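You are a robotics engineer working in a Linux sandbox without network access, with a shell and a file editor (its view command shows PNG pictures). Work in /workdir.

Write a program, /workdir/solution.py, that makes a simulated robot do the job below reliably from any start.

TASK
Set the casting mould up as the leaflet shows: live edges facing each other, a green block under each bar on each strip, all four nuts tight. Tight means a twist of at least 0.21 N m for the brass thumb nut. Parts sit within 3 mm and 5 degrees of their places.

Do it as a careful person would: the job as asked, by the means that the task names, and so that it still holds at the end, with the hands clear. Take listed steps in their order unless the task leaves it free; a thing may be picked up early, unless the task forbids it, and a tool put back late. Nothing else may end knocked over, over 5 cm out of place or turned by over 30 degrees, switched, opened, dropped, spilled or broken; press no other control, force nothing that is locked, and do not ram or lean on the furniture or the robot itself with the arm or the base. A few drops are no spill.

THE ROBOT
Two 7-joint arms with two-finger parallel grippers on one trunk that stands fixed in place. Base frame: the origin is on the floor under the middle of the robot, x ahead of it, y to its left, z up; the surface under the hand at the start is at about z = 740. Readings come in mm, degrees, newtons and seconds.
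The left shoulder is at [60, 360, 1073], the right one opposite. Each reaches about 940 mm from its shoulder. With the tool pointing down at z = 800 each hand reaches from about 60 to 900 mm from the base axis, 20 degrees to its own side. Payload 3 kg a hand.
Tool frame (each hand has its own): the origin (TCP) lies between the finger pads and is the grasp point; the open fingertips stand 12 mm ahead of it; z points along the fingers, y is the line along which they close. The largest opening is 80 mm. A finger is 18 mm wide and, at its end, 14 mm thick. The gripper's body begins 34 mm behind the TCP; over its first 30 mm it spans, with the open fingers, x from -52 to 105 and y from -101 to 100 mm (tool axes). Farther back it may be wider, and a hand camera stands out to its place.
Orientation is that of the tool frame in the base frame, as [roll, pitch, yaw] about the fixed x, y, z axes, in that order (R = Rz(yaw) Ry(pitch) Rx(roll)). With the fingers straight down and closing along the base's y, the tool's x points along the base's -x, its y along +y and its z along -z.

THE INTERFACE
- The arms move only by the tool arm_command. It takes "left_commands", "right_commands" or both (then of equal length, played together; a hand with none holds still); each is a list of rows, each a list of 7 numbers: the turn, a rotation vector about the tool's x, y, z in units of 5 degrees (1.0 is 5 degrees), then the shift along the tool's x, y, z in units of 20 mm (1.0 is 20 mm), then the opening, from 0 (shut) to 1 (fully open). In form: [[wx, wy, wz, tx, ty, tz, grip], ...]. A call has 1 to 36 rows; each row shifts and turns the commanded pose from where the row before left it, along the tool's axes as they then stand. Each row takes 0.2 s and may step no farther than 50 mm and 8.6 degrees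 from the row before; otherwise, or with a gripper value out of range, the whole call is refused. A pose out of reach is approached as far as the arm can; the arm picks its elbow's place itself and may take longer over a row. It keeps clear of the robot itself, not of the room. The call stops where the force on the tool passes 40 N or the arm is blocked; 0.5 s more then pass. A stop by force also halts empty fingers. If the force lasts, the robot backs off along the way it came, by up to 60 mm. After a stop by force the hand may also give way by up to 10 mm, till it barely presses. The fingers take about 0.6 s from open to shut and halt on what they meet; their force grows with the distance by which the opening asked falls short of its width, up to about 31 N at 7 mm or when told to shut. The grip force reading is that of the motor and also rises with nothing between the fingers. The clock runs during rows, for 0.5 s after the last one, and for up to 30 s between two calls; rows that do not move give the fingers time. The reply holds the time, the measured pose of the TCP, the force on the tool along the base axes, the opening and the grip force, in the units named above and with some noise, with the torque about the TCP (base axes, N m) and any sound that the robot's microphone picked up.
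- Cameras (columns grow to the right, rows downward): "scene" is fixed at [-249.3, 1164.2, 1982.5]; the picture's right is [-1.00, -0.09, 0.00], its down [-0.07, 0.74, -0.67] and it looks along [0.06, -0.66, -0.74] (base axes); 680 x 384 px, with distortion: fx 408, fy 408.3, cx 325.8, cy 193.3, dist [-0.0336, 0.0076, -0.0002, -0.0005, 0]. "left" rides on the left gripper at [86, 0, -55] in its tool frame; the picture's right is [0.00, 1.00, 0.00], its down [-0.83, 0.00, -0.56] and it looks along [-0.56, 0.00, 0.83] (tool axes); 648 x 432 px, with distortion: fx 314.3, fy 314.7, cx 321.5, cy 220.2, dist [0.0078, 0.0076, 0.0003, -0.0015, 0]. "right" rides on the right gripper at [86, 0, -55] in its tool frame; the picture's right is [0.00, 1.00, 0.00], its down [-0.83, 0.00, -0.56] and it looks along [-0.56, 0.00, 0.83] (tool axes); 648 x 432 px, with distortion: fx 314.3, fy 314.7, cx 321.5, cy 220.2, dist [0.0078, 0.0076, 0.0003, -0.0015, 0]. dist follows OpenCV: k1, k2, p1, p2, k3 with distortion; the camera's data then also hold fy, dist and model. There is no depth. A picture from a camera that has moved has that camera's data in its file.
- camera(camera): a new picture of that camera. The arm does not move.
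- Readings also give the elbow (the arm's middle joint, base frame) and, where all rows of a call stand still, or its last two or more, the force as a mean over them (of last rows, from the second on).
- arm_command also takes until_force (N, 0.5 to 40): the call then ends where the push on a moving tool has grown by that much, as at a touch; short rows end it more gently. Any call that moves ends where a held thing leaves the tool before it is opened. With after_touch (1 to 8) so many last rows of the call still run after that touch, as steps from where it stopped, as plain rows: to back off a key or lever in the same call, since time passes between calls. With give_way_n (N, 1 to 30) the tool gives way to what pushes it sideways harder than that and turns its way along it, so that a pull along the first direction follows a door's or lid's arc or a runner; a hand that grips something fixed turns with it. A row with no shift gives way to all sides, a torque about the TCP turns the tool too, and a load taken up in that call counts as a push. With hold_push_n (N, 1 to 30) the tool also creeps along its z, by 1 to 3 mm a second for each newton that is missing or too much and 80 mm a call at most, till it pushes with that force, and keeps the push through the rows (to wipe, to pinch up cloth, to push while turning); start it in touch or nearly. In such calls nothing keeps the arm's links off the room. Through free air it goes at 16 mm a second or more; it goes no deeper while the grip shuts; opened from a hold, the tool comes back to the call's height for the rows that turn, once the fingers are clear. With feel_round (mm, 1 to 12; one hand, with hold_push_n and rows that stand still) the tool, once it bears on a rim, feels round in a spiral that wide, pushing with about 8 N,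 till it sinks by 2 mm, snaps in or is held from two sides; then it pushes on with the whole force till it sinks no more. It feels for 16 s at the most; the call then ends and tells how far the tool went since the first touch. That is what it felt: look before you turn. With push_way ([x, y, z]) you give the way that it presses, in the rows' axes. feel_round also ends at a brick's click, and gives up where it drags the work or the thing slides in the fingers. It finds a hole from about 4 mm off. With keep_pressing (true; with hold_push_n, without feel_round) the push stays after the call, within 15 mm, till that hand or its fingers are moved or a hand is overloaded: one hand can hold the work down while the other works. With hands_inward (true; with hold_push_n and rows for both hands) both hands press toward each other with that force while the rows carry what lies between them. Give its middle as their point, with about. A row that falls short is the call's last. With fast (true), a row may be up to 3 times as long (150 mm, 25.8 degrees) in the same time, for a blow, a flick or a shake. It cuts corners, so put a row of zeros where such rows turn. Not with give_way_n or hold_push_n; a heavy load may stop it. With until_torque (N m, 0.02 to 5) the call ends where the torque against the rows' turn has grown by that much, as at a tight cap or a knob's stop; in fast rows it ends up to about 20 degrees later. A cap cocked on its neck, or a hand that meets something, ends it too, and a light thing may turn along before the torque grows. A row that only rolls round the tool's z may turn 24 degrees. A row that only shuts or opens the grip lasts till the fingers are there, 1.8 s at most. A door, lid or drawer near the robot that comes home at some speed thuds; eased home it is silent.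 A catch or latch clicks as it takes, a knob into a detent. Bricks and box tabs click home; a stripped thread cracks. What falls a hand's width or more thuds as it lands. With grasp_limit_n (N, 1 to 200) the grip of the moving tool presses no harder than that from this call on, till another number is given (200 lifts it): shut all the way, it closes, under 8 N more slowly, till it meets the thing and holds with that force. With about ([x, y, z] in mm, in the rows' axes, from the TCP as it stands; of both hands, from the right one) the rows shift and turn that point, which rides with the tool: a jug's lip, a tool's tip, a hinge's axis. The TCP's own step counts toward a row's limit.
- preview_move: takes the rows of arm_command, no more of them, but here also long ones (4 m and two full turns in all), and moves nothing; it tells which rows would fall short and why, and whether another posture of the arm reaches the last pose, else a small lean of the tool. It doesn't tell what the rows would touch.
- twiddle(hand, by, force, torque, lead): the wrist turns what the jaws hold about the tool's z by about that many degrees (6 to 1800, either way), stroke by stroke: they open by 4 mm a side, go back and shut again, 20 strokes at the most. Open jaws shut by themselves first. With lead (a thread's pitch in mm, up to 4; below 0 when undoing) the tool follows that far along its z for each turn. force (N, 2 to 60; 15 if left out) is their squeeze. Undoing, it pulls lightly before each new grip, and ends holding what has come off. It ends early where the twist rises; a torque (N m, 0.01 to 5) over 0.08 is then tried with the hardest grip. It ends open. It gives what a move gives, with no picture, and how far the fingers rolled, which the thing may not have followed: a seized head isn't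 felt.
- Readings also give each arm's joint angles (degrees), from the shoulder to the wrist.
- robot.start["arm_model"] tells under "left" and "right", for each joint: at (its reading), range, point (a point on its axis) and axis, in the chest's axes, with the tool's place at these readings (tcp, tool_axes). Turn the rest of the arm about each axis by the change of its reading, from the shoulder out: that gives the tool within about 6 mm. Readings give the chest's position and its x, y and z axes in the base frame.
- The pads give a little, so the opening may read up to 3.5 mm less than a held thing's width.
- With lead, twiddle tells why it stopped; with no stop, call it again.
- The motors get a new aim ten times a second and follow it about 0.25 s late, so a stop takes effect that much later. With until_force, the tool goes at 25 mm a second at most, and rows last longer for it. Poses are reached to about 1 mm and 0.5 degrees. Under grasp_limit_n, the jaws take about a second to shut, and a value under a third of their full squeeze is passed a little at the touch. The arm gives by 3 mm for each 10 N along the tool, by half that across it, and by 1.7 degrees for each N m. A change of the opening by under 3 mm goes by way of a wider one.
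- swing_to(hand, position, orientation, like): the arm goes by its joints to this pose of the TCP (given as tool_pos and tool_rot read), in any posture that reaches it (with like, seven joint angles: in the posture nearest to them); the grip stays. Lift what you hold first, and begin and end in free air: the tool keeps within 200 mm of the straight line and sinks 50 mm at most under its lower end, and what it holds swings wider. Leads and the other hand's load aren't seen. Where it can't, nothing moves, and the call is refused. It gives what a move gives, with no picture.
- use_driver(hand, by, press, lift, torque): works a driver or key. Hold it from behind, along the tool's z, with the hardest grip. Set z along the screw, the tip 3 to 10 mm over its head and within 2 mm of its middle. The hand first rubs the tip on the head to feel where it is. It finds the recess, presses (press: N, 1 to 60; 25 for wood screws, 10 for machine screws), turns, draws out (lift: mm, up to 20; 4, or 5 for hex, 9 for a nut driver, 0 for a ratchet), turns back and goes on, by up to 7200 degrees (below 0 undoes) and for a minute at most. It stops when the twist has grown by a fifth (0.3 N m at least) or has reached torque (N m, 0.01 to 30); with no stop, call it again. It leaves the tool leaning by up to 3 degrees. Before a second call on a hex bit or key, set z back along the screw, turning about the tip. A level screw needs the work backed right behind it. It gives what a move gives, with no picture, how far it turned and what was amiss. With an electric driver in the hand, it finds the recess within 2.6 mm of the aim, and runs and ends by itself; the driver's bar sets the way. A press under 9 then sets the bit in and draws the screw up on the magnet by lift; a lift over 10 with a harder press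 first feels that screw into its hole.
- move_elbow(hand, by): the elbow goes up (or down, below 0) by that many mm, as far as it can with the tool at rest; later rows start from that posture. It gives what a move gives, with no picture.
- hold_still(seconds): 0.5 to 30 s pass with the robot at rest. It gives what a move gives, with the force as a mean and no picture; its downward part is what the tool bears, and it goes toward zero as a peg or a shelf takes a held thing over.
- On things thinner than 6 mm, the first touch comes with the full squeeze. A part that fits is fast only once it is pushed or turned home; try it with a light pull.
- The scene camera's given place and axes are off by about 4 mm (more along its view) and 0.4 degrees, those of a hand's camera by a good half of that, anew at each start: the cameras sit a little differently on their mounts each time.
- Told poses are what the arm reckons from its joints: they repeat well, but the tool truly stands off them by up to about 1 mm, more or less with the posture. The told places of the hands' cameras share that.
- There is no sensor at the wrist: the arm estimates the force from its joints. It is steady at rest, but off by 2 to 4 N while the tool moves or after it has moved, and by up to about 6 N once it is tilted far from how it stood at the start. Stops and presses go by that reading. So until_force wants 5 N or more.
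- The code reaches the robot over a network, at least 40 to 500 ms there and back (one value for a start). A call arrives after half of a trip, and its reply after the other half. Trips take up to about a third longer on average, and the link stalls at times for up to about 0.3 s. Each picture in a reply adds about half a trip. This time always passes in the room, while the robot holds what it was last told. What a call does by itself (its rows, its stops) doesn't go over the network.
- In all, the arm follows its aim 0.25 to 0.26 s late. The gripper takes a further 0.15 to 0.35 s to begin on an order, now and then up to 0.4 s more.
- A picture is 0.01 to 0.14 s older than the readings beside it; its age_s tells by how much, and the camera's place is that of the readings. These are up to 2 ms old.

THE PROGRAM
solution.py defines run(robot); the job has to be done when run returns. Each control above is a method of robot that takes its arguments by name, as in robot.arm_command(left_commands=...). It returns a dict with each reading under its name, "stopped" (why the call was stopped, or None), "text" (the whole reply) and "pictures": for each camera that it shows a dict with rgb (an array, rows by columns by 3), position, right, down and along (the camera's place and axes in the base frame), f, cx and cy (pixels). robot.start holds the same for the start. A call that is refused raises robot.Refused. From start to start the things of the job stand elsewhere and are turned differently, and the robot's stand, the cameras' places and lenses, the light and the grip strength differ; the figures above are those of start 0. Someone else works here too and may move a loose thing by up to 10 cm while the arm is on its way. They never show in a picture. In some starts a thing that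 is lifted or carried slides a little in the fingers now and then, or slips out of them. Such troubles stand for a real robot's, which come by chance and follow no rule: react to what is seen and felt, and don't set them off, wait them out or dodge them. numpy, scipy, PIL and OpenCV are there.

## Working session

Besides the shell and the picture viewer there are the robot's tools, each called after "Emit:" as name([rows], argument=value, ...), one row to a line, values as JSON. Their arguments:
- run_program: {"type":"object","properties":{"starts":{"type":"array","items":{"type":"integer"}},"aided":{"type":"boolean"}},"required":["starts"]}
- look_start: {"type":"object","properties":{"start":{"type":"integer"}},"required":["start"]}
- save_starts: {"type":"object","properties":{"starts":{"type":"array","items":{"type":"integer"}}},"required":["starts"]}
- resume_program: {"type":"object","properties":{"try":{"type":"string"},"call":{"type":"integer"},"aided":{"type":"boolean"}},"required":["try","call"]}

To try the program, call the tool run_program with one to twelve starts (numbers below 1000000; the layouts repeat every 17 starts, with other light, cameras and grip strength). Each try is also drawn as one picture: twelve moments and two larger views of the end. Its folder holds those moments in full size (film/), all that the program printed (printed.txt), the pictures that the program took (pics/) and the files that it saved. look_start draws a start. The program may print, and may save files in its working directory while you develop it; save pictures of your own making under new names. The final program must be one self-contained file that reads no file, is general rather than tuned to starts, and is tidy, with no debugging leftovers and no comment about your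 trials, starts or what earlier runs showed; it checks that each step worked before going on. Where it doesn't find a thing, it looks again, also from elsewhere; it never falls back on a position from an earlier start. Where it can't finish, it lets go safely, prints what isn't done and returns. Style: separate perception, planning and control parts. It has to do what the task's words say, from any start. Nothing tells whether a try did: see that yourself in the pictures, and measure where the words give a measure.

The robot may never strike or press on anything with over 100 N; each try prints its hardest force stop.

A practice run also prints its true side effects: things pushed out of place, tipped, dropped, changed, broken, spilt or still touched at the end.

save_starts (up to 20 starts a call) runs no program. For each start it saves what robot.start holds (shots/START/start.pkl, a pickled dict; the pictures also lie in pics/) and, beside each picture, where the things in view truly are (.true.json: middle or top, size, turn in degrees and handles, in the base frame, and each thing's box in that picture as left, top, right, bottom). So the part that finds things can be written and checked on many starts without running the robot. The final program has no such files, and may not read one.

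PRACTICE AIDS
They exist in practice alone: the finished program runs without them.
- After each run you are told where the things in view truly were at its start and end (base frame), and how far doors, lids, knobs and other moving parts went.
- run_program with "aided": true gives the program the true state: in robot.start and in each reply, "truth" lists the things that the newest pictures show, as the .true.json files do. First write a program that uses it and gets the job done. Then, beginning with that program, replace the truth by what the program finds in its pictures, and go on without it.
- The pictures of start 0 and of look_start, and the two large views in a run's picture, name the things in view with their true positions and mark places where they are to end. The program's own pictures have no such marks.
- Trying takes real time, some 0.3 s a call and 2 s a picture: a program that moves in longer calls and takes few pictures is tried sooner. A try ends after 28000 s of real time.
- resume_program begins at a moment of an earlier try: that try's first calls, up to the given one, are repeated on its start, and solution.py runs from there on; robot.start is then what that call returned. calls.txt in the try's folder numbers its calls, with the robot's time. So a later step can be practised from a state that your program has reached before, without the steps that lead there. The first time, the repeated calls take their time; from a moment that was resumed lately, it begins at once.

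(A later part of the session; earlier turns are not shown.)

Emit:
run_program(starts=[112,113,114,115,116,117,118,119,120,121,122,123])

```text
start 112: the program ran to its end; ended at 1328 s after 701 calls; force stops 0; side effects: none; picture: runs/035_start112/film.png
truly, at the start (base frame, mm): mould base middle [484.0, 194.0, 787.0], turned -92.0 degrees; long mould wall middle [273.0, 428.0, 761.0], turned -89.0 degrees; short mould wall middle [572.0, 567.0, 770.0], turned 120.0 degrees; red live-edge strip middle [490.0, -28.0, 761.0], turned -180.0 degrees; hold-down bar middle [490.0, -167.0, 755.0], turned -180.0 degrees; long mould wall middle [450.0, 455.0, 770.0], turned 0.0 degrees; short mould wall middle [391.0, 661.0, 761.0], turned -97.0 degrees; yellow live-edge strip middle [490.0, -98.0, 761.0], turned -180.0 degrees; hold-down bar middle [490.0, -225.0, 755.0], turned -180.0 degrees; pressure block middle [352.0, 76.0, 751.0], turned -180.0 degrees; pressure block middle [260.0, 113.0, 751.0], turned -114.0 degrees; pressure block middle [343.0, -37.0, 760.0], turned 28.0 degrees; pressure block middle [276.0, -268.0, 751.0], turned 113.0 degrees; brass thumb nut middle [452.0, 573.0, 756.0], turned 146.0 degrees; brass thumb nut middle [302.0, 229.0, 747.0], turned -108.0 degrees; brass thumb nut middle [669.0, 541.0, 747.0], turned -74.0 degrees
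truly, at the end (base frame, mm): mould base middle [482.0, 195.0, 787.0], turned -93.0 degrees; long mould wall middle [426.0, 198.0, 773.0], turned 87.0 degrees; short mould wall middle [477.0, 90.0, 773.0], turned 177.0 degrees; red live-edge strip middle [452.0, 197.0, 770.0], turned 87.0 degrees; hold-down bar middle [484.0, 250.0, 810.0], turned -3.0 degrees; long mould wall middle [539.0, 193.0, 773.0], turned -93.0 degrees; short mould wall middle [487.0, 301.0, 773.0], turned 177.0 degrees; yellow live-edge strip middle [511.0, 193.0, 770.0], turned -92.0 degrees; hold-down bar middle [479.0, 139.0, 810.0], turned -3.0 degrees; pressure block middle [446.0, 142.0, 793.0], turned 117.0 degrees; pressure block middle [513.0, 139.0, 793.0], turned -136.0 degrees; brass thumb nut middle [562.0, 246.0, 823.0], turned 148.0 degrees; brass thumb nut middle [556.0, 136.0, 823.0], turned 176.0 degrees; brass thumb nut middle [403.0, 144.0, 824.0], turned -157.0 degrees; brass thumb nut middle [408.0, 254.0, 823.0], turned -30.0 degrees; wall parts board middle [450.0, 485.0, 748.0], turned -90.0 degrees
a long wall doesn't sit right
Twist of the nuts in N m: 0.31, 0.72, 0.49, 0.44
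The mould is set up and all four nuts are tight.

start 113: the program ran to its end; ended at 1227 s after 708 calls; force stops 0; side effects: none; picture: runs/035_start113/film.png
truly, at the start (base frame, mm): mould base middle [458.0, 99.0, 787.0], turned -91.0 degrees; long mould wall middle [301.0, 134.0, 761.0], turned 76.0 degrees; short mould wall middle [277.0, 434.0, 761.0], turned 92.0 degrees; red live-edge strip middle [490.0, -128.0, 761.0], turned -180.0 degrees; hold-down bar middle [490.0, -267.0, 755.0], turned -180.0 degrees; long mould wall middle [601.0, 106.0, 761.0], turned 90.0 degrees; short mould wall middle [592.0, 429.0, 770.0], turned 159.0 degrees; yellow live-edge strip middle [490.0, -198.0, 761.0], turned -180.0 degrees; hold-down bar middle [490.0, -325.0, 755.0], turned -180.0 degrees; pressure block middle [340.0, -321.0, 760.0], turned -179.0 degrees; pressure block middle [341.0, -154.0, 760.0], turned 100.0 degrees; brass thumb nut middle [462.0, 352.0, 756.0], turned 106.0 degrees; brass thumb nut middle [407.0, 528.0, 747.0], turned -22.0 degrees; brass thumb nut middle [483.0, 439.0, 756.0], turned 65.0 degrees; brass thumb nut middle [458.0, 303.0, 756.0], turned 4.0 degrees; timber parts board middle [450.0, -225.0, 744.0], turned -90.0 degrees
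truly, at the end (base frame, mm): mould base middle [455.0, 99.0, 787.0], turned -91.0 degrees; long mould wall middle [399.0, 99.0, 773.0], turned 89.0 degrees; short mould wall middle [453.0, -7.0, 773.0], turned 0.0 degrees; red live-edge strip middle [425.0, 99.0, 770.0], turned 89.0 degrees; hold-down bar middle [455.0, 155.0, 810.0], turned -1.0 degrees; long mould wall middle [511.0, 98.0, 773.0], turned -91.0 degrees; short mould wall middle [457.0, 205.0, 773.0], turned 179.0 degrees; yellow live-edge strip middle [484.0, 99.0, 770.0], turned -91.0 degrees; hold-down bar middle [454.0, 43.0, 810.0], turned 179.0 degrees; pressure block middle [490.0, 153.0, 793.0], turned -44.0 degrees; pressure block middle [488.0, 44.0, 793.0], turned -164.0 degrees; pressure block middle [421.0, 44.0, 793.0], turned -147.0 degrees; pressure block middle [421.0, 154.0, 793.0], turned -154.0 degrees; brass thumb nut middle [532.0, 153.0, 823.0], turned 130.0 degrees; brass thumb nut middle [379.0, 155.0, 823.0], turned -62.0 degrees; brass thumb nut middle [531.0, 43.0, 823.0], turned -86.0 degrees
the right arm was stopped: stopped in row 21 (right hand): the held thing left the tool; the commanded pose is now the measured one
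Twist of the nuts in N m: 0.41, 0.34, 0.33, 0.27
The mould is set up and all four nuts are tight.

start 114: the program ran to its end; ended at 1095 s after 633 calls; force stops 0; side effects: none; picture: runs/035_start114/film.png
truly, at the start (base frame, mm): mould base middle [472.0, 28.0, 787.0], turned -90.0 degrees; long mould wall middle [450.0, 245.0, 770.0], turned -180.0 degrees; short mould wall middle [274.0, 206.0, 761.0], turned -105.0 degrees; red live-edge strip middle [490.0, -178.0, 761.0], turned -180.0 degrees; hold-down bar middle [490.0, -317.0, 755.0], turned -180.0 degrees; long mould wall middle [434.0, 414.0, 770.0], turned 90.0 degrees; short mould wall middle [636.0, 429.0, 766.0], turned 6.0 degrees; yellow live-edge strip middle [467.0, -257.0, 761.0], turned -173.0 degrees; hold-down bar middle [490.0, -375.0, 755.0], turned -180.0 degrees; pressure block middle [334.0, -154.0, 760.0], turned 44.0 degrees; pressure block middle [303.0, -28.0, 751.0], turned 52.0 degrees; pressure block middle [359.0, -388.0, 760.0], turned -175.0 degrees; brass thumb nut middle [345.0, 364.0, 757.0], turned -39.0 degrees; brass thumb nut middle [297.0, 54.0, 747.0], turned 29.0 degrees; brass thumb nut middle [589.0, 493.0, 747.0], turned -66.0 degrees; brass thumb nut middle [387.0, 500.0, 747.0], turned 114.0 degrees
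truly, at the end (base frame, mm): mould base middle [471.0, 28.0, 787.0], turned -90.0 degrees; long mould wall middle [415.0, 27.0, 773.0], turned 90.0 degrees; short mould wall middle [471.0, -79.0, 773.0], turned -180.0 degrees; red live-edge strip middle [441.0, 27.0, 770.0], turned 90.0 degrees; hold-down bar middle [472.0, 83.0, 810.0], turned 0.0 degrees; long mould wall middle [528.0, 28.0, 773.0], turned -90.0 degrees; short mould wall middle [472.0, 133.0, 773.0], turned 0.0 degrees; yellow live-edge strip middle [502.0, 27.0, 770.0], turned -90.0 degrees; hold-down bar middle [471.0, -27.0, 810.0], turned 0.0 degrees; pressure block middle [505.0, -27.0, 793.0], turned -45.0 degrees; pressure block middle [505.0, 82.0, 793.0], turned -173.0 degrees; pressure block middle [439.0, 82.0, 793.0], turned -16.0 degrees; pressure block middle [438.0, -27.0, 793.0], turned -175.0 degrees; brass thumb nut middle [548.0, -27.0, 823.0], turned -113.0 degrees; brass thumb nut middle [394.0, -27.0, 823.0], turned -129.0 degrees; brass thumb nut middle [548.0, 83.0, 823.0], turned -152.0 degrees
Twist of the nuts in N m: 0.54, 0.30, 0.60, 0.51
The mould is set up and all four nuts are tight.

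start 115: the program ran to its end; ended at 1194 s after 667 calls; force stops 0; side effects: none; picture: runs/035_start115/film.png
truly, at the start (base frame, mm): mould base middle [494.0, 39.0, 787.0], turned -83.0 degrees; long mould wall middle [500.0, 245.0, 770.0], turned -180.0 degrees; short mould wall middle [536.0, 487.0, 766.0], turned -128.0 degrees; red live-edge strip middle [542.0, -181.0, 761.0], turned 180.0 degrees; hold-down bar middle [542.0, -320.0, 755.0], turned 180.0 degrees; long mould wall middle [367.0, 448.0, 770.0], turned 103.0 degrees; short mould wall middle [788.0, 418.0, 761.0], turned -116.0 degrees; yellow live-edge strip middle [542.0, -251.0, 761.0], turned 180.0 degrees; hold-down bar middle [542.0, -378.0, 755.0], turned 180.0 degrees; pressure block middle [325.0, -290.0, 751.0], turned -105.0 degrees; pressure block middle [327.0, -167.0, 752.0], turned 94.0 degrees; pressure block middle [332.0, -30.0, 751.0], turned -147.0 degrees; pressure block middle [327.0, -211.0, 751.0], turned 98.0 degrees; brass thumb nut middle [448.0, 542.0, 747.0], turned -83.0 degrees; brass thumb nut middle [454.0, 317.0, 757.0], turned -35.0 degrees; brass thumb nut middle [661.0, 221.0, 750.0], turned 90.0 degrees
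truly, at the end (base frame, mm): mould base middle [493.0, 40.0, 787.0], turned -83.0 degrees; long mould wall middle [549.0, 47.0, 773.0], turned -83.0 degrees; short mould wall middle [506.0, -65.0, 773.0], turned -173.0 degrees; red live-edge strip middle [463.0, 36.0, 770.0], turned 97.0 degrees; hold-down bar middle [487.0, 94.0, 810.0], turned -173.0 degrees; long mould wall middle [438.0, 33.0, 773.0], turned 97.0 degrees; short mould wall middle [481.0, 145.0, 773.0], turned 7.0 degrees; yellow live-edge strip middle [524.0, 43.0, 770.0], turned -83.0 degrees; hold-down bar middle [500.0, -15.0, 810.0], turned -173.0 degrees; pressure block middle [454.0, 90.0, 793.0], turned 53.0 degrees; pressure block middle [467.0, -18.0, 793.0], turned 77.0 degrees; pressure block middle [521.0, 98.0, 793.0], turned -150.0 degrees; brass thumb nut middle [410.0, 85.0, 823.0], turned 137.0 degrees; brass thumb nut middle [577.0, -6.0, 823.0], turned 70.0 degrees; brass thumb nut middle [424.0, -24.0, 823.0], turned -144.0 degrees; wall parts board middle [500.0, 335.0, 748.0], turned -90.0 degrees
Twist of the nuts in N m: 0.46, 0.46, 0.60, 0.47
The mould is set up and all four nuts are tight.

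start 116: the program ran to its end; ended at 1520 s after 736 calls; force stops 0; side effects: none; picture: runs/035_start116/film.png
truly, at the start (base frame, mm): mould base middle [588.0, 19.0, 787.0], turned -90.0 degrees; long mould wall middle [550.0, 245.0, 770.0], turned -180.0 degrees; short mould wall middle [533.0, 359.0, 770.0], turned 20.0 degrees; red live-edge strip middle [590.0, -178.0, 761.0], turned -180.0 degrees; hold-down bar middle [534.0, -297.0, 755.0], turned -4.0 degrees; long mould wall middle [550.0, 305.0, 770.0], turned 0.0 degrees; short mould wall middle [755.0, 271.0, 761.0], turned -171.0 degrees; yellow live-edge strip middle [590.0, -248.0, 761.0], turned -180.0 degrees; hold-down bar middle [590.0, -375.0, 755.0], turned -180.0 degrees; pressure block middle [410.0, -158.0, 760.0], turned 110.0 degrees; pressure block middle [359.0, -84.0, 751.0], turned -82.0 degrees; brass thumb nut middle [381.0, 441.0, 747.0], turned 155.0 degrees; brass thumb nut middle [689.0, 377.0, 756.0], turned 98.0 degrees; brass thumb nut middle [433.0, 71.0, 747.0], turned -85.0 degrees; brass thumb nut middle [647.0, 206.0, 749.0], turned -67.0 degrees; timber parts board middle [550.0, -275.0, 744.0], turned -90.0 degrees
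truly, at the end (base frame, mm): mould base middle [587.0, 19.0, 787.0], turned -90.0 degrees; long mould wall middle [531.0, 20.0, 773.0], turned 90.0 degrees; short mould wall middle [588.0, 126.0, 773.0], turned 0.0 degrees; red live-edge strip middle [556.0, 21.0, 770.0], turned 90.0 degrees; hold-down bar middle [586.0, -35.0, 810.0], turned 0.0 degrees; long mould wall middle [643.0, 19.0, 773.0], turned -90.0 degrees; short mould wall middle [587.0, -87.0, 773.0], turned 179.0 degrees; yellow live-edge strip middle [618.0, 19.0, 770.0], turned -90.0 degrees; hold-down bar middle [588.0, 75.0, 810.0], turned 180.0 degrees; pressure block middle [620.0, -36.0, 793.0], turned 43.0 degrees; pressure block middle [552.0, -35.0, 793.0], turned -172.0 degrees; pressure block middle [554.0, 74.0, 793.0], turned 24.0 degrees; pressure block middle [621.0, 74.0, 793.0], turned -87.0 degrees; brass thumb nut middle [510.0, 75.0, 824.0], turned -68.0 degrees; brass thumb nut middle [510.0, -35.0, 823.0], turned -17.0 degrees; brass thumb nut middle [664.0, 74.0, 823.0], turned -162.0 degrees
a bar doesn't sit right
Twist of the nuts in N m: 0.66, 0.49, 0.58, 0.60
The mould is set up and all four nuts are tight.

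start 117: the program ran to its end; ended at 1566 s after 963 calls; force stops 0; side effects: none; picture: runs/035_start117/film.png
truly, at the start (base frame, mm): mould base middle [582.0, -76.0, 787.0], turned -93.0 degrees; long mould wall middle [498.0, 391.0, 761.0], turned 3.0 degrees; short mould wall middle [415.0, 57.0, 761.0], turned -82.0 degrees; red live-edge strip middle [590.0, -278.0, 761.0], turned -180.0 degrees; hold-down bar middle [590.0, -417.0, 755.0], turned -180.0 degrees; long mould wall middle [550.0, 205.0, 770.0], turned 0.0 degrees; short mould wall middle [696.0, 326.0, 770.0], turned -17.0 degrees; yellow live-edge strip middle [590.0, -348.0, 761.0], turned -180.0 degrees; hold-down bar middle [590.0, -475.0, 755.0], turned -180.0 degrees; pressure block middle [369.0, -256.0, 751.0], turned -158.0 degrees; pressure block middle [454.0, -446.0, 760.0], turned -98.0 degrees; pressure block middle [438.0, -208.0, 751.0], turned 173.0 degrees; pressure block middle [366.0, -325.0, 751.0], turned -174.0 degrees; brass thumb nut middle [692.0, 101.0, 753.0], turned -7.0 degrees; brass thumb nut middle [509.0, 136.0, 757.0], turned 15.0 degrees; brass thumb nut middle [408.0, 174.0, 759.0], turned -12.0 degrees
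truly, at the end (base frame, mm): mould base middle [560.0, -61.0, 787.0], turned -99.0 degrees; long mould wall middle [615.0, -70.0, 773.0], turned -99.0 degrees; short mould wall middle [542.0, -165.0, 773.0], turned 171.0 degrees; red live-edge strip middle [530.0, -56.0, 770.0], turned 81.0 degrees; hold-down bar middle [568.0, -6.0, 810.0], turned 170.0 degrees; long mould wall middle [504.0, -51.0, 773.0], turned 81.0 degrees; short mould wall middle [577.0, 44.0, 773.0], turned -10.0 degrees; yellow live-edge strip middle [590.0, -64.0, 770.0], turned -100.0 degrees; hold-down bar middle [551.0, -115.0, 815.0], turned 171.0 degrees; pressure block middle [535.0, -1.0, 793.0], turned 172.0 degrees; pressure block middle [585.0, -118.0, 793.0], turned -128.0 degrees; pressure block middle [603.0, -12.0, 793.0], turned 121.0 degrees; pressure block middle [518.0, -110.0, 793.0], turned 157.0 degrees; brass thumb nut middle [524.0, -308.0, 756.0], turned -81.0 degrees; brass thumb nut middle [475.0, -102.0, 820.0], turned 77.0 degrees; brass thumb nut middle [625.0, -127.0, 838.0], turned 78.0 degrees
the right arm was stopped: stopped in row 2 (right hand): the held thing left the tool; the commanded pose is now the measured one
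the left arm was stopped: stopped in row 8 (left hand): the held thing left the tool; the commanded pose is now the measured one
the fingers have lost a nut on its stud
the right arm was stopped: stopped in row 7 (right hand): the held thing left the tool; the commanded pose is now the measured one
the fingers have lost a nut on its stud
a nut doesn't get tight
a nut doesn't get tight
the fingers have lost a nut on its stud
a nut is not where it was
a nut is not where it was
the hand met something on its way down to a nut
the base doesn't show where it was
a nut is not where it was
a nut is not where it was
a nut is not where it was
the fingers have lost a nut on its stud
the base doesn't show where it was
the fingers have lost a nut on its stud
a nut is not on its stud
there is no way to take a nut
the fingers have lost a nut on its stud
Twist of the nuts in N m: 0.38
Not done, still to be placed or tightened: nut, nut, nut

start 118: the program ran to its end; ended at 1152 s after 682 calls; force stops 0; side effects: none; picture: runs/035_start118/film.png
truly, at the start (base frame, mm): mould base middle [594.0, 81.0, 787.0], turned -93.0 degrees; long mould wall middle [550.0, 295.0, 770.0], turned 180.0 degrees; short mould wall middle [510.0, 460.0, 770.0], turned -159.0 degrees; red live-edge strip middle [590.0, -128.0, 761.0], turned -180.0 degrees; hold-down bar middle [590.0, -267.0, 755.0], turned -180.0 degrees; long mould wall middle [550.0, 355.0, 770.0], turned 0.0 degrees; short mould wall middle [625.0, 415.0, 770.0], turned 180.0 degrees; yellow live-edge strip middle [590.0, -198.0, 761.0], turned -180.0 degrees; hold-down bar middle [590.0, -325.0, 755.0], turned -180.0 degrees; pressure block middle [382.0, -325.0, 751.0], turned -59.0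 degrees; pressure block middle [408.0, -21.0, 751.0], turned -173.0 degrees; pressure block middle [381.0, -157.0, 751.0], turned 145.0 degrees; brass thumb nut middle [364.0, 372.0, 747.0], turned -92.0 degrees; brass thumb nut middle [365.0, 439.0, 747.0], turned 89.0 degrees; brass thumb nut middle [681.0, 462.0, 756.0], turned 17.0 degrees; brass thumb nut middle [752.0, 350.0, 747.0], turned -4.0 degrees
truly, at the end (base frame, mm): mould base middle [592.0, 81.0, 787.0], turned -93.0 degrees; long mould wall middle [536.0, 84.0, 773.0], turned 87.0 degrees; short mould wall middle [599.0, 186.0, 773.0], turned 177.0 degrees; red live-edge strip middle [563.0, 82.0, 770.0], turned 87.0 degrees; hold-down bar middle [596.0, 136.0, 810.0], turned -3.0 degrees; long mould wall middle [648.0, 77.0, 773.0], turned -93.0 degrees; short mould wall middle [587.0, -25.0, 773.0], turned 177.0 degrees; yellow live-edge strip middle [622.0, 79.0, 770.0], turned -93.0 degrees; hold-down bar middle [590.0, 26.0, 810.0], turned -3.0 degrees; pressure block middle [563.0, 138.0, 793.0], turned 173.0 degrees; pressure block middle [555.0, 29.0, 793.0], turned -59.0 degrees; pressure block middle [629.0, 133.0, 793.0], turned -84.0 degrees; pressure block middle [623.0, 25.0, 793.0], turned 145.0 degrees; brass thumb nut middle [666.0, 21.0, 823.0], turned -146.0 degrees; brass thumb nut middle [519.0, 140.0, 823.0], turned -22.0 degrees; brass thumb nut middle [672.0, 131.0, 823.0], turned -1.0 degrees
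a long wall doesn't sit right
Twist of the nuts in N m: 0.48, 0.57, 0.47, 0.48
The mould is set up and all four nuts are tight.

start 119: the program ran to its end; ended at 1251 s after 707 calls; force stops 0; side effects: none; picture: runs/035_start119/film.png
truly, at the start (base frame, mm): mould base middle [631.0, 51.0, 787.0], turned -89.0 degrees; long mould wall middle [428.0, 251.0, 761.0], turned 101.0 degrees; short mould wall middle [571.0, 342.0, 770.0], turned -5.0 degrees; red live-edge strip middle [639.0, -169.0, 761.0], turned 180.0 degrees; hold-down bar middle [639.0, -307.0, 755.0], turned 180.0 degrees; long mould wall middle [600.0, 305.0, 770.0], turned 0.0 degrees; short mould wall middle [695.0, 464.0, 761.0], turned 3.0 degrees; yellow live-edge strip middle [639.0, -239.0, 761.0], turned 180.0 degrees; hold-down bar middle [639.0, -365.0, 755.0], turned 180.0 degrees; pressure block middle [487.0, -106.0, 751.0], turned 8.0 degrees; pressure block middle [485.0, -64.0, 751.0], turned 29.0 degrees; pressure block middle [500.0, -258.0, 760.0], turned 48.0 degrees; pressure block middle [417.0, -231.0, 751.0], turned 74.0 degrees; brass thumb nut middle [542.0, 524.0, 747.0], turned -42.0 degrees; brass thumb nut middle [522.0, 448.0, 756.0], turned -133.0 degrees; brass thumb nut middle [421.0, 510.0, 747.0], turned 124.0 degrees
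truly, at the end (base frame, mm): mould base middle [631.0, 49.0, 787.0], turned -89.0 degrees; long mould wall middle [575.0, 49.0, 773.0], turned 91.0 degrees; short mould wall middle [628.0, 155.0, 773.0], turned 1.0 degrees; red live-edge strip middle [601.0, 49.0, 770.0], turned 91.0 degrees; hold-down bar middle [631.0, -5.0, 810.0], turned -179.0 degrees; long mould wall middle [687.0, 51.0, 773.0], turned -89.0 degrees; short mould wall middle [633.0, -56.0, 773.0], turned 1.0 degrees; yellow live-edge strip middle [660.0, 51.0, 770.0], turned -89.0 degrees; hold-down bar middle [630.0, 105.0, 810.0], turned -179.0 degrees; pressure block middle [595.0, 104.0, 793.0], turned 98.0 degrees; pressure block middle [663.0, 106.0, 793.0], turned 119.0 degrees; pressure block middle [598.0, -6.0, 793.0], turned 4.0 degrees; pressure block middle [666.0, -5.0, 793.0], turned 52.0 degrees; brass thumb nut middle [707.0, 105.0, 823.0], turned 159.0 degrees; brass thumb nut middle [555.0, -7.0, 823.0], turned 130.0 degrees; brass thumb nut middle [553.0, 103.0, 823.0], turned 28.0 degrees
a long wall doesn't sit right
a yellow strip has been pushed aside
Twist of the nuts in N m: 0.61, 0.62, 0.35, 0.35
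The mould is set up and all four nuts are tight.

start 120: the program ran to its end; ended at 1134 s after 689 calls; force stops 0; side effects: none; picture: runs/035_start120/film.png
truly, at the start (base frame, mm): mould base middle [532.0, -27.0, 787.0], turned -90.0 degrees; long mould wall middle [500.0, 195.0, 770.0], turned -180.0 degrees; short mould wall middle [425.0, 315.0, 770.0], turned -180.0 degrees; red live-edge strip middle [493.0, -248.0, 761.0], turned 174.0 degrees; hold-down bar middle [525.0, -354.0, 755.0], turned -13.0 degrees; long mould wall middle [519.0, 377.0, 770.0], turned 93.0 degrees; yellow live-edge strip middle [329.0, -355.0, 752.0], turned -90.0 degrees; hold-down bar middle [540.0, -425.0, 755.0], turned -180.0 degrees; pressure block middle [393.0, -360.0, 760.0], turned 153.0 degrees; pressure block middle [340.0, -108.0, 751.0], turned 161.0 degrees; pressure block middle [393.0, -147.0, 751.0], turned -178.0 degrees; pressure block middle [358.0, 6.0, 751.0], turned 153.0 degrees; brass thumb nut middle [632.0, 442.0, 747.0], turned -95.0 degrees; brass thumb nut middle [706.0, 277.0, 747.0], turned -45.0 degrees; wall parts board middle [500.0, 285.0, 748.0], turned -90.0 degrees; timber parts board middle [500.0, -325.0, 744.0], turned -90.0 degrees
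truly, at the end (base frame, mm): mould base middle [531.0, -26.0, 787.0], turned -90.0 degrees; long mould wall middle [587.0, -27.0, 773.0], turned -90.0 degrees; short mould wall middle [531.0, 80.0, 773.0], turned -180.0 degrees; red live-edge strip middle [500.0, -27.0, 770.0], turned 90.0 degrees; hold-down bar middle [530.0, -81.0, 810.0], turned 0.0 degrees; long mould wall middle [475.0, -27.0, 773.0], turned 90.0 degrees; short mould wall middle [531.0, -133.0, 773.0], turned -180.0 degrees; yellow live-edge strip middle [561.0, -26.0, 770.0], turned -90.0 degrees; hold-down bar middle [530.0, 29.0, 810.0], turned -180.0 degrees; pressure block middle [564.0, -81.0, 793.0], turned 109.0 degrees; pressure block middle [497.0, -82.0, 793.0], turned 71.0 degrees; pressure block middle [496.0, 29.0, 793.0], turned 92.0 degrees; pressure block middle [564.0, 29.0, 793.0], turned -95.0 degrees; brass thumb nut middle [454.0, -82.0, 823.0], turned 15.0 degrees; brass thumb nut middle [608.0, 29.0, 823.0], turned 3.0 degrees; brass thumb nut middle [454.0, 28.0, 823.0], turned -122.0 degrees
the left arm was stopped: stopped in row 8 (left hand): the held thing left the tool; the commanded pose is now the measured one
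Twist of the nuts in N m: 0.39, 0.23, 0.32, 0.42
The mould is set up and all four nuts are tight.

start 121: the program ran to its end; ended at 1318 s after 748 calls; force stops 0; side effects: none; picture: runs/035_start121/film.png
truly, at the start (base frame, mm): mould base middle [635.0, -6.0, 787.0], turned -92.0 degrees; long mould wall middle [600.0, 195.0, 770.0], turned -180.0 degrees; short mould wall middle [481.0, 423.0, 768.0], turned 107.0 degrees; red live-edge strip middle [617.0, -221.0, 761.0], turned -3.0 degrees; hold-down bar middle [639.0, -350.0, 755.0], turned -180.0 degrees; long mould wall middle [600.0, 255.0, 770.0], turned 0.0 degrees; short mould wall middle [604.0, 360.0, 770.0], turned 126.0 degrees; yellow live-edge strip middle [639.0, -282.0, 761.0], turned -180.0 degrees; hold-down bar middle [639.0, -408.0, 755.0], turned -180.0 degrees; pressure block middle [415.0, 109.0, 751.0], turned 114.0 degrees; pressure block middle [458.0, 13.0, 751.0], turned -125.0 degrees; pressure block middle [413.0, -445.0, 751.0], turned 125.0 degrees; pressure block middle [468.0, -294.0, 760.0], turned 91.0 degrees; brass thumb nut middle [543.0, 500.0, 747.0], turned 175.0 degrees; brass thumb nut middle [426.0, 177.0, 747.0], turned -69.0 degrees; brass thumb nut middle [426.0, 302.0, 747.0], turned -93.0 degrees
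truly, at the end (base frame, mm): mould base middle [633.0, -7.0, 787.0], turned -92.0 degrees; long mould wall middle [576.0, -5.0, 773.0], turned 88.0 degrees; short mould wall middle [628.0, -113.0, 773.0], turned 178.0 degrees; red live-edge strip middle [603.0, -6.0, 770.0], turned 88.0 degrees; hold-down bar middle [635.0, 48.0, 810.0], turned -2.0 degrees; long mould wall middle [689.0, -9.0, 773.0], turned -92.0 degrees; yellow live-edge strip middle [662.0, -7.0, 770.0], turned -92.0 degrees; hold-down bar middle [631.0, -62.0, 810.0], turned 179.0 degrees; pressure block middle [600.0, 48.0, 793.0], turned -156.0 degrees; pressure block middle [597.0, -60.0, 793.0], turned 168.0 degrees; pressure block middle [668.0, 46.0, 793.0], turned 103.0 degrees; pressure block middle [666.0, -63.0, 793.0], turned 47.0 degrees; brass thumb nut middle [708.0, -64.0, 823.0], turned 148.0 degrees; brass thumb nut middle [711.0, 46.0, 823.0], turned -116.0 degrees; brass thumb nut middle [554.0, -60.0, 823.0], turned 109.0 degrees; brass thumb nut middle [557.0, 50.0, 823.0], turned -34.0 degrees
a long wall doesn't sit right
a long wall doesn't sit right
Twist of the nuts in N m: 0.44, 0.51, 0.62, 0.56
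The mould is set up and all four nuts are tight.

start 122: the program ran to its end; ended at 1456 s after 688 calls; force stops 1, the hardest at 40 N; side effects: none; picture: runs/035_start122/film.png
truly, at the start (base frame, mm): mould base middle [528.0, 27.0, 787.0], turned -89.0 degrees; long mould wall middle [500.0, 245.0, 770.0], turned -180.0 degrees; short mould wall middle [356.0, 106.0, 761.0], turned 165.0 degrees; red live-edge strip middle [540.0, -178.0, 761.0], turned -180.0 degrees; hold-down bar middle [540.0, -317.0, 755.0], turned -180.0 degrees; long mould wall middle [500.0, 305.0, 770.0], turned 0.0 degrees; short mould wall middle [317.0, 381.0, 761.0], turned -87.0 degrees; yellow live-edge strip middle [532.0, -264.0, 761.0], turned -3.0 degrees; hold-down bar middle [540.0, -375.0, 755.0], turned -180.0 degrees; pressure block middle [341.0, 35.0, 751.0], turned -86.0 degrees; pressure block middle [396.0, -118.0, 751.0], turned -89.0 degrees; pressure block middle [355.0, -242.0, 760.0], turned -160.0 degrees; pressure block middle [334.0, -15.0, 751.0], turned -82.0 degrees; brass thumb nut middle [381.0, 463.0, 752.0], turned -119.0 degrees; brass thumb nut middle [710.0, 434.0, 747.0], turned -128.0 degrees; brass thumb nut middle [587.0, 411.0, 756.0], turned -143.0 degrees
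truly, at the end (base frame, mm): mould base middle [525.0, 27.0, 787.0], turned -89.0 degrees; long mould wall middle [470.0, 26.0, 773.0], turned 91.0 degrees; short mould wall middle [525.0, 133.0, 773.0], turned -179.0 degrees; red live-edge strip middle [495.0, 27.0, 770.0], turned 91.0 degrees; hold-down bar middle [526.0, -27.0, 810.0], turned -179.0 degrees; long mould wall middle [582.0, 28.0, 773.0], turned -89.0 degrees; short mould wall middle [527.0, -79.0, 773.0], turned -179.0 degrees; yellow live-edge strip middle [556.0, 28.0, 770.0], turned -89.0 degrees; hold-down bar middle [525.0, 83.0, 810.0], turned 1.0 degrees; pressure block middle [559.0, 82.0, 793.0], turned 3.0 degrees; pressure block middle [493.0, -27.0, 793.0], turned 91.0 degrees; pressure block middle [560.0, -28.0, 793.0], turned 133.0 degrees; pressure block middle [491.0, 82.0, 793.0], turned 8.0 degrees; brass thumb nut middle [603.0, -27.0, 823.0], turned 99.0 degrees; brass thumb nut middle [449.0, -29.0, 823.0], turned 42.0 degrees; brass thumb nut middle [602.0, 83.0, 823.0], turned 171.0 degrees
the left arm was stopped: stopped in row 5 (left hand): the force on the tool passed its limit at 40 N (the readings are from after the stop); the commanded pose is now the measured one
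the fingers missed a block
a block is not where it was
a bar doesn't sit right
Twist of the nuts in N m: 0.57, 0.37, 0.39, 0.44
The mould is set up and all four nuts are tight.

start 123: the program ran to its end; ended at 767 s after 546 calls; force stops 0; side effects: none; picture: runs/035_start123/film.png
truly, at the start (base frame, mm): mould base middle [826.0, 1.0, 787.0], turned -90.0 degrees; long mould wall middle [893.0, 215.0, 770.0], turned 179.0 degrees; short mould wall middle [725.0, 315.0, 770.0], turned -180.0 degrees; red live-edge strip middle [664.0, -58.0, 752.0], turned -76.0 degrees; hold-down bar middle [840.0, -366.0, 755.0], turned -180.0 degrees; long mould wall middle [800.0, 255.0, 770.0], turned 0.0 degrees; short mould wall middle [702.0, 434.0, 761.0], turned 8.0 degrees; yellow live-edge strip middle [840.0, -298.0, 761.0], turned -180.0 degrees; hold-down bar middle [840.0, -424.0, 755.0], turned -180.0 degrees; pressure block middle [674.0, -187.0, 755.0], turned 127.0 degrees; pressure block middle [824.0, -235.0, 760.0], turned 117.0 degrees; pressure block middle [753.0, -234.0, 760.0], turned -85.0 degrees; pressure block middle [618.0, -449.0, 751.0], turned 21.0 degrees; brass thumb nut middle [666.0, 137.0, 747.0], turned -131.0 degrees; brass thumb nut middle [723.0, 368.0, 756.0], turned -87.0 degrees; brass thumb nut middle [843.0, 292.0, 756.0], turned 74.0 degrees
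truly, at the end (base frame, mm): mould base middle [705.0, 3.0, 787.0], turned -90.0 degrees; long mould wall middle [799.0, -280.0, 770.0], turned 0.0 degrees; short mould wall middle [725.0, 315.0, 770.0], turned -180.0 degrees; red live-edge strip middle [675.0, 4.0, 770.0], turned 90.0 degrees; hold-down bar middle [840.0, -366.0, 755.0], turned -180.0 degrees; long mould wall middle [760.0, 4.0, 773.0], turned -90.0 degrees; yellow live-edge strip middle [734.0, 4.0, 770.0], turned -90.0 degrees; hold-down bar middle [840.0, -424.0, 755.0], turned -180.0 degrees; pressure block middle [674.0, -187.0, 755.0], turned 127.0 degrees; pressure block middle [824.0, -235.0, 760.0], turned 117.0 degrees; pressure block middle [753.0, -234.0, 760.0], turned -85.0 degrees; pressure block middle [618.0, -449.0, 751.0], turned 21.0 degrees; brass thumb nut middle [843.0, -172.0, 747.0], turned -153.0 degrees; brass thumb nut middle [843.0, 292.0, 756.0], turned 74.0 degrees
a red strip is not where it was
a long wall doesn't sit right
a long wall doesn't sit right
a red strip doesn't sit right
there is no way to take a red strip
a red strip has been pushed aside
there is no way to take a red strip
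a long wall doesn't sit right
Not done, still to be placed or tightened: long wall, short wall, short wall, block, block, block, block, bar, bar, nut, nut, nut, nut
```

```bash
cd /workdir/dev; cat > seq.py <<'E'
import sys,glob,os
from PIL import Image,ImageDraw
r,a,b=sys.argv[1],int(sys.argv[2]),int(sys.argv[3]); cols=int(sys.argv[5]) if len(sys.argv)>5 else 6
ps=sorted((p for p in glob.glob(f'../runs/{r}/pics/*.png') if a<=int(os.path.basename(p).split('_')[0])<=b),key=lambda f:int(os.path.basename(f).split('_')[0]))
w,h=1944//cols,1296//cols
S=Image.new('RGB',(cols*w,h*((len(ps)+cols-1)//cols)))
for i,p in enumerate(ps):
    im=Image.open(p).convert('RGB').resize((w,h),Image.LANCZOS); ImageDraw.Draw(im).text((3,3),os.path.basename(p)[:5],fill=(255,0,0)); S.paste(im,(i%cols*w,i//cols*h))
S.save(sys.argv[4]); print(len(ps))
E
python3 seq.py 035_start117 480 900 /tmp/s117.png; ls ../runs/035_start117/pics | grep png | awk -F_ '$1>=430' | sort -n | tr '\n' ' '; echo; awk '$1>=440 && $1<=860 {if($4!="arm_command"){printf "%s%s:%s:%s ", (n?"["n"] ":""),$1,$2,substr($4,1,3); n=0} else n++}' ../runs/035_start117/calls.txt; echo; echo 123;  awk '$1>=225 {if($4=="camera"){printf "%s%s ", (n?"["n"] ":""),$1; n=0} else if($4=="arm_command") n++}' ../runs/035_start123/calls.txt; python3 seq.py 035_start123 255 600 /tmp/s123.png 8
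```

```text
63
430_left.png 438_left.png 449_left.png 452_left.png 457_right.png 478_left.png 481_left.png 491_left.png 523_right.png 526_right.png 539_right.png 542_right.png 545_right.png 549_right.png 552_right.png 562_right.png 572_right.png 575_right.png 579_right.png 620_right.png 623_right.png 626_right.png 673_right.png 676_right.png 679_right.png 713_right.png 716_right.png 719_right.png 728_right.png 731_right.png 734_right.png 737_right.png 740_right.png 744_right.png 747_right.png 752_right.png 755_right.png 758_right.png 765_left.png 768_left.png 782_left.png 787_left.png 799_right.png 802_right.png 810_right.png 821_right.png 824_right.png 827_right.png 830_right.png 833_right.png 836_right.png 839_right.png 842_right.png 845_right.png 848_right.png 851_right.png 856_right.png 859_right.png 862_right.png 868_left.png 871_left.png 874_left.png 877_left.png 882_right.png 885_right.png 888_right.png 891_right.png 894_right.png 897_right.png 902_right.png 905_right.png 908_right.png 912_right.png 915_right.png 918_right.png 921_right.png 924_right.png 927_right.png 930_right.png 933_right.png 936_right.png 939_right.png 942_right.png 945_right.png 959_right.png 962_right.png 965_right.png 968_right.png 971_right.png 974_right.png 977_right.png 980_right.png 989_right.png 992_right.png 995_right.png 998_right.png 1001_right.png 1004_right.png 1007_right.png 1010_right.png 1014_right.png 
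[3] 443:676.3:pre [1] 445:680.5:cam [24] 470:763.8:pre [1] 472:769.8:pre [1] 474:774.5:cam 475:774.8:pre [1] 477:777.2:cam [5] 483:789.1:pre [4] 488:794.6:pre [1] 490:796.4:cam 491:796.6:pre [1] 493:800.2:cam 494:800.5:pre [1] 496:804.1:cam 497:814.0:pre [1] 499:817.0:cam 500:817.2:pre [1] 502:819.4:cam [1] 504:822.1:pre [5] 510:830.5:pre [1] 512:835.2:cam [7] 520:851.4:pre [1] 522:853.0:cam 523:853.3:pre [1] 525:856.9:cam 526:858.4:pre [1] 528:862.2:cam [37] 566:929.8:pre [1] 568:931.9:cam 569:932.2:pre [1] 571:935.8:cam 572:937.3:pre [1] 574:939.1:cam [42] 617:1014.6:pre [1] 619:1017.8:cam 620:1018.0:pre [1] 622:1021.6:cam 623:1023.0:pre [1] 625:1026.0:cam [30] 656:1066.0:pre [1] 658:1068.2:cam 659:1068.5:pre [1] 661:1072.0:cam 662:1074.6:pre [1] 664:1078.4:cam [6] 671:1090.0:pre [1] 673:1092.0:cam 674:1092.2:pre [1] 676:1095.9:cam 677:1096.5:pre [1] 679:1098.1:cam 680:1098.3:pre [1] 682:1101.3:cam 683:1101.5:pre [1] 685:1104.6:cam 686:1116.8:pre [1] 688:1119.6:cam 689:1119.9:pre [1] 691:1122.5:cam [2] 694:1125.0:pre [1] 696:1126.8:cam 697:1127.1:pre [1] 699:1130.7:cam 700:1130.9:pre [1] 702:1136.2:cam [1] 704:1153.4:swi 705:1153.6:pre [1] 707:1157.4:pre [1] 709:1161.2:cam 710:1161.5:pre [1] 712:1164.7:cam [5] 718:1176.9:pre [4] 723:1186.7:pre [1] 725:1190.3:cam [1] 727:1197.2:swi 728:1197.4:pre [1] 730:1199.8:cam [1] 732:1202.5:pre [5] 738:1209.2:pre [1] 740:1213.0:pre [1] 742:1218.6:cam 743:1218.9:pre [1] 745:1223.3:cam [5] 751:1234.6:pre [1] 753:1237.7:cam [2] 756:1240.2:pre [4] 761:1247.3:pre [1] 763:1249.9:cam 764:1250.2:pre [1] 766:1253.8:cam 767:1254.0:pre [1] 769:1259.2:cam 770:1261.1:pre [1] 772:1263.1:cam 773:1263.4:pre [1] 775:1267.8:cam 776:1268.2:pre [1] 778:1270.6:cam 779:1270.8:pre [1] 781:1274.0:cam 782:1277.1:pre [1] 784:1278.9:cam 785:1279.2:pre [1] 787:1282.8:cam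 788:1284.1:pre [1] 790:1286.4:cam 791:1286.7:pre [1] 793:1290.3:cam [2] 796:1293.0:pre [1] 798:1294.6:cam 799:1294.8:pre [1] 801:1298.4:cam 802:1298.7:pre [1] 804:1303.9:cam 805:1310.2:pre [1] 807:1313.6:pre [1] 809:1315.4:cam 810:1315.7:pre [1] 812:1318.1:cam 813:1318.3:pre [1] 815:1321.1:cam 816:1321.4:pre [1] 818:1323.8:cam 819:1324.0:pre [1] 821:1326.8:pre [1] 823:1329.1:cam 824:1329.3:pre [1] 826:1331.7:cam 827:1331.9:pre [1] 829:1334.8:cam 830:1335.0:pre [1] 832:1337.4:cam 833:1358.6:pre [1] 835:1361.6:cam 836:1361.8:pre [1] 838:1365.4:cam [2] 841:1369.0:pre [1] 843:1371.4:cam 844:1371.6:pre [1] 846:1375.3:cam 847:1375.5:pre [1] 849:1379.2:cam 850:1385.1:pre [1] 852:1387.1:cam 853:1387.3:pre [1] 855:1390.2:cam 856:1392.1:pre [1] 858:1393.7:cam 859:1394.0:pre 
123
[1] 226 [1] 229 [2] 234 [2] 239 [6] 247 [1] 249 [7] 258 [1] 261 [6] 269 [1] 271 [8] 281 [1] 284 [1] 287 [1] 290 [1] 293 [1] 296 [1] 299 [1] 302 [1] 305 [1] 308 [2] 313 [1] 316 [11] 331 [1] 334 [6] 342 [1] 344 [5] 351 [1] 354 [2] 359 [1] 362 [6] 370 [1] 372 [9] 384 [1] 387 [6] 395 [1] 397 [19] 418 [1] 421 [1] 424 [1] 427 [2] 432 [1] 435 [10] 448 [1] 451 [6] 459 [1] 461 [5] 468 [1] 471 [1] 474 [1] 477 [6] 485 [1] 487 [24] 513 [1] 516 [1] 519 [1] 522 [1] 525 [1] 528 [10] 541 [1] 544 60
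```

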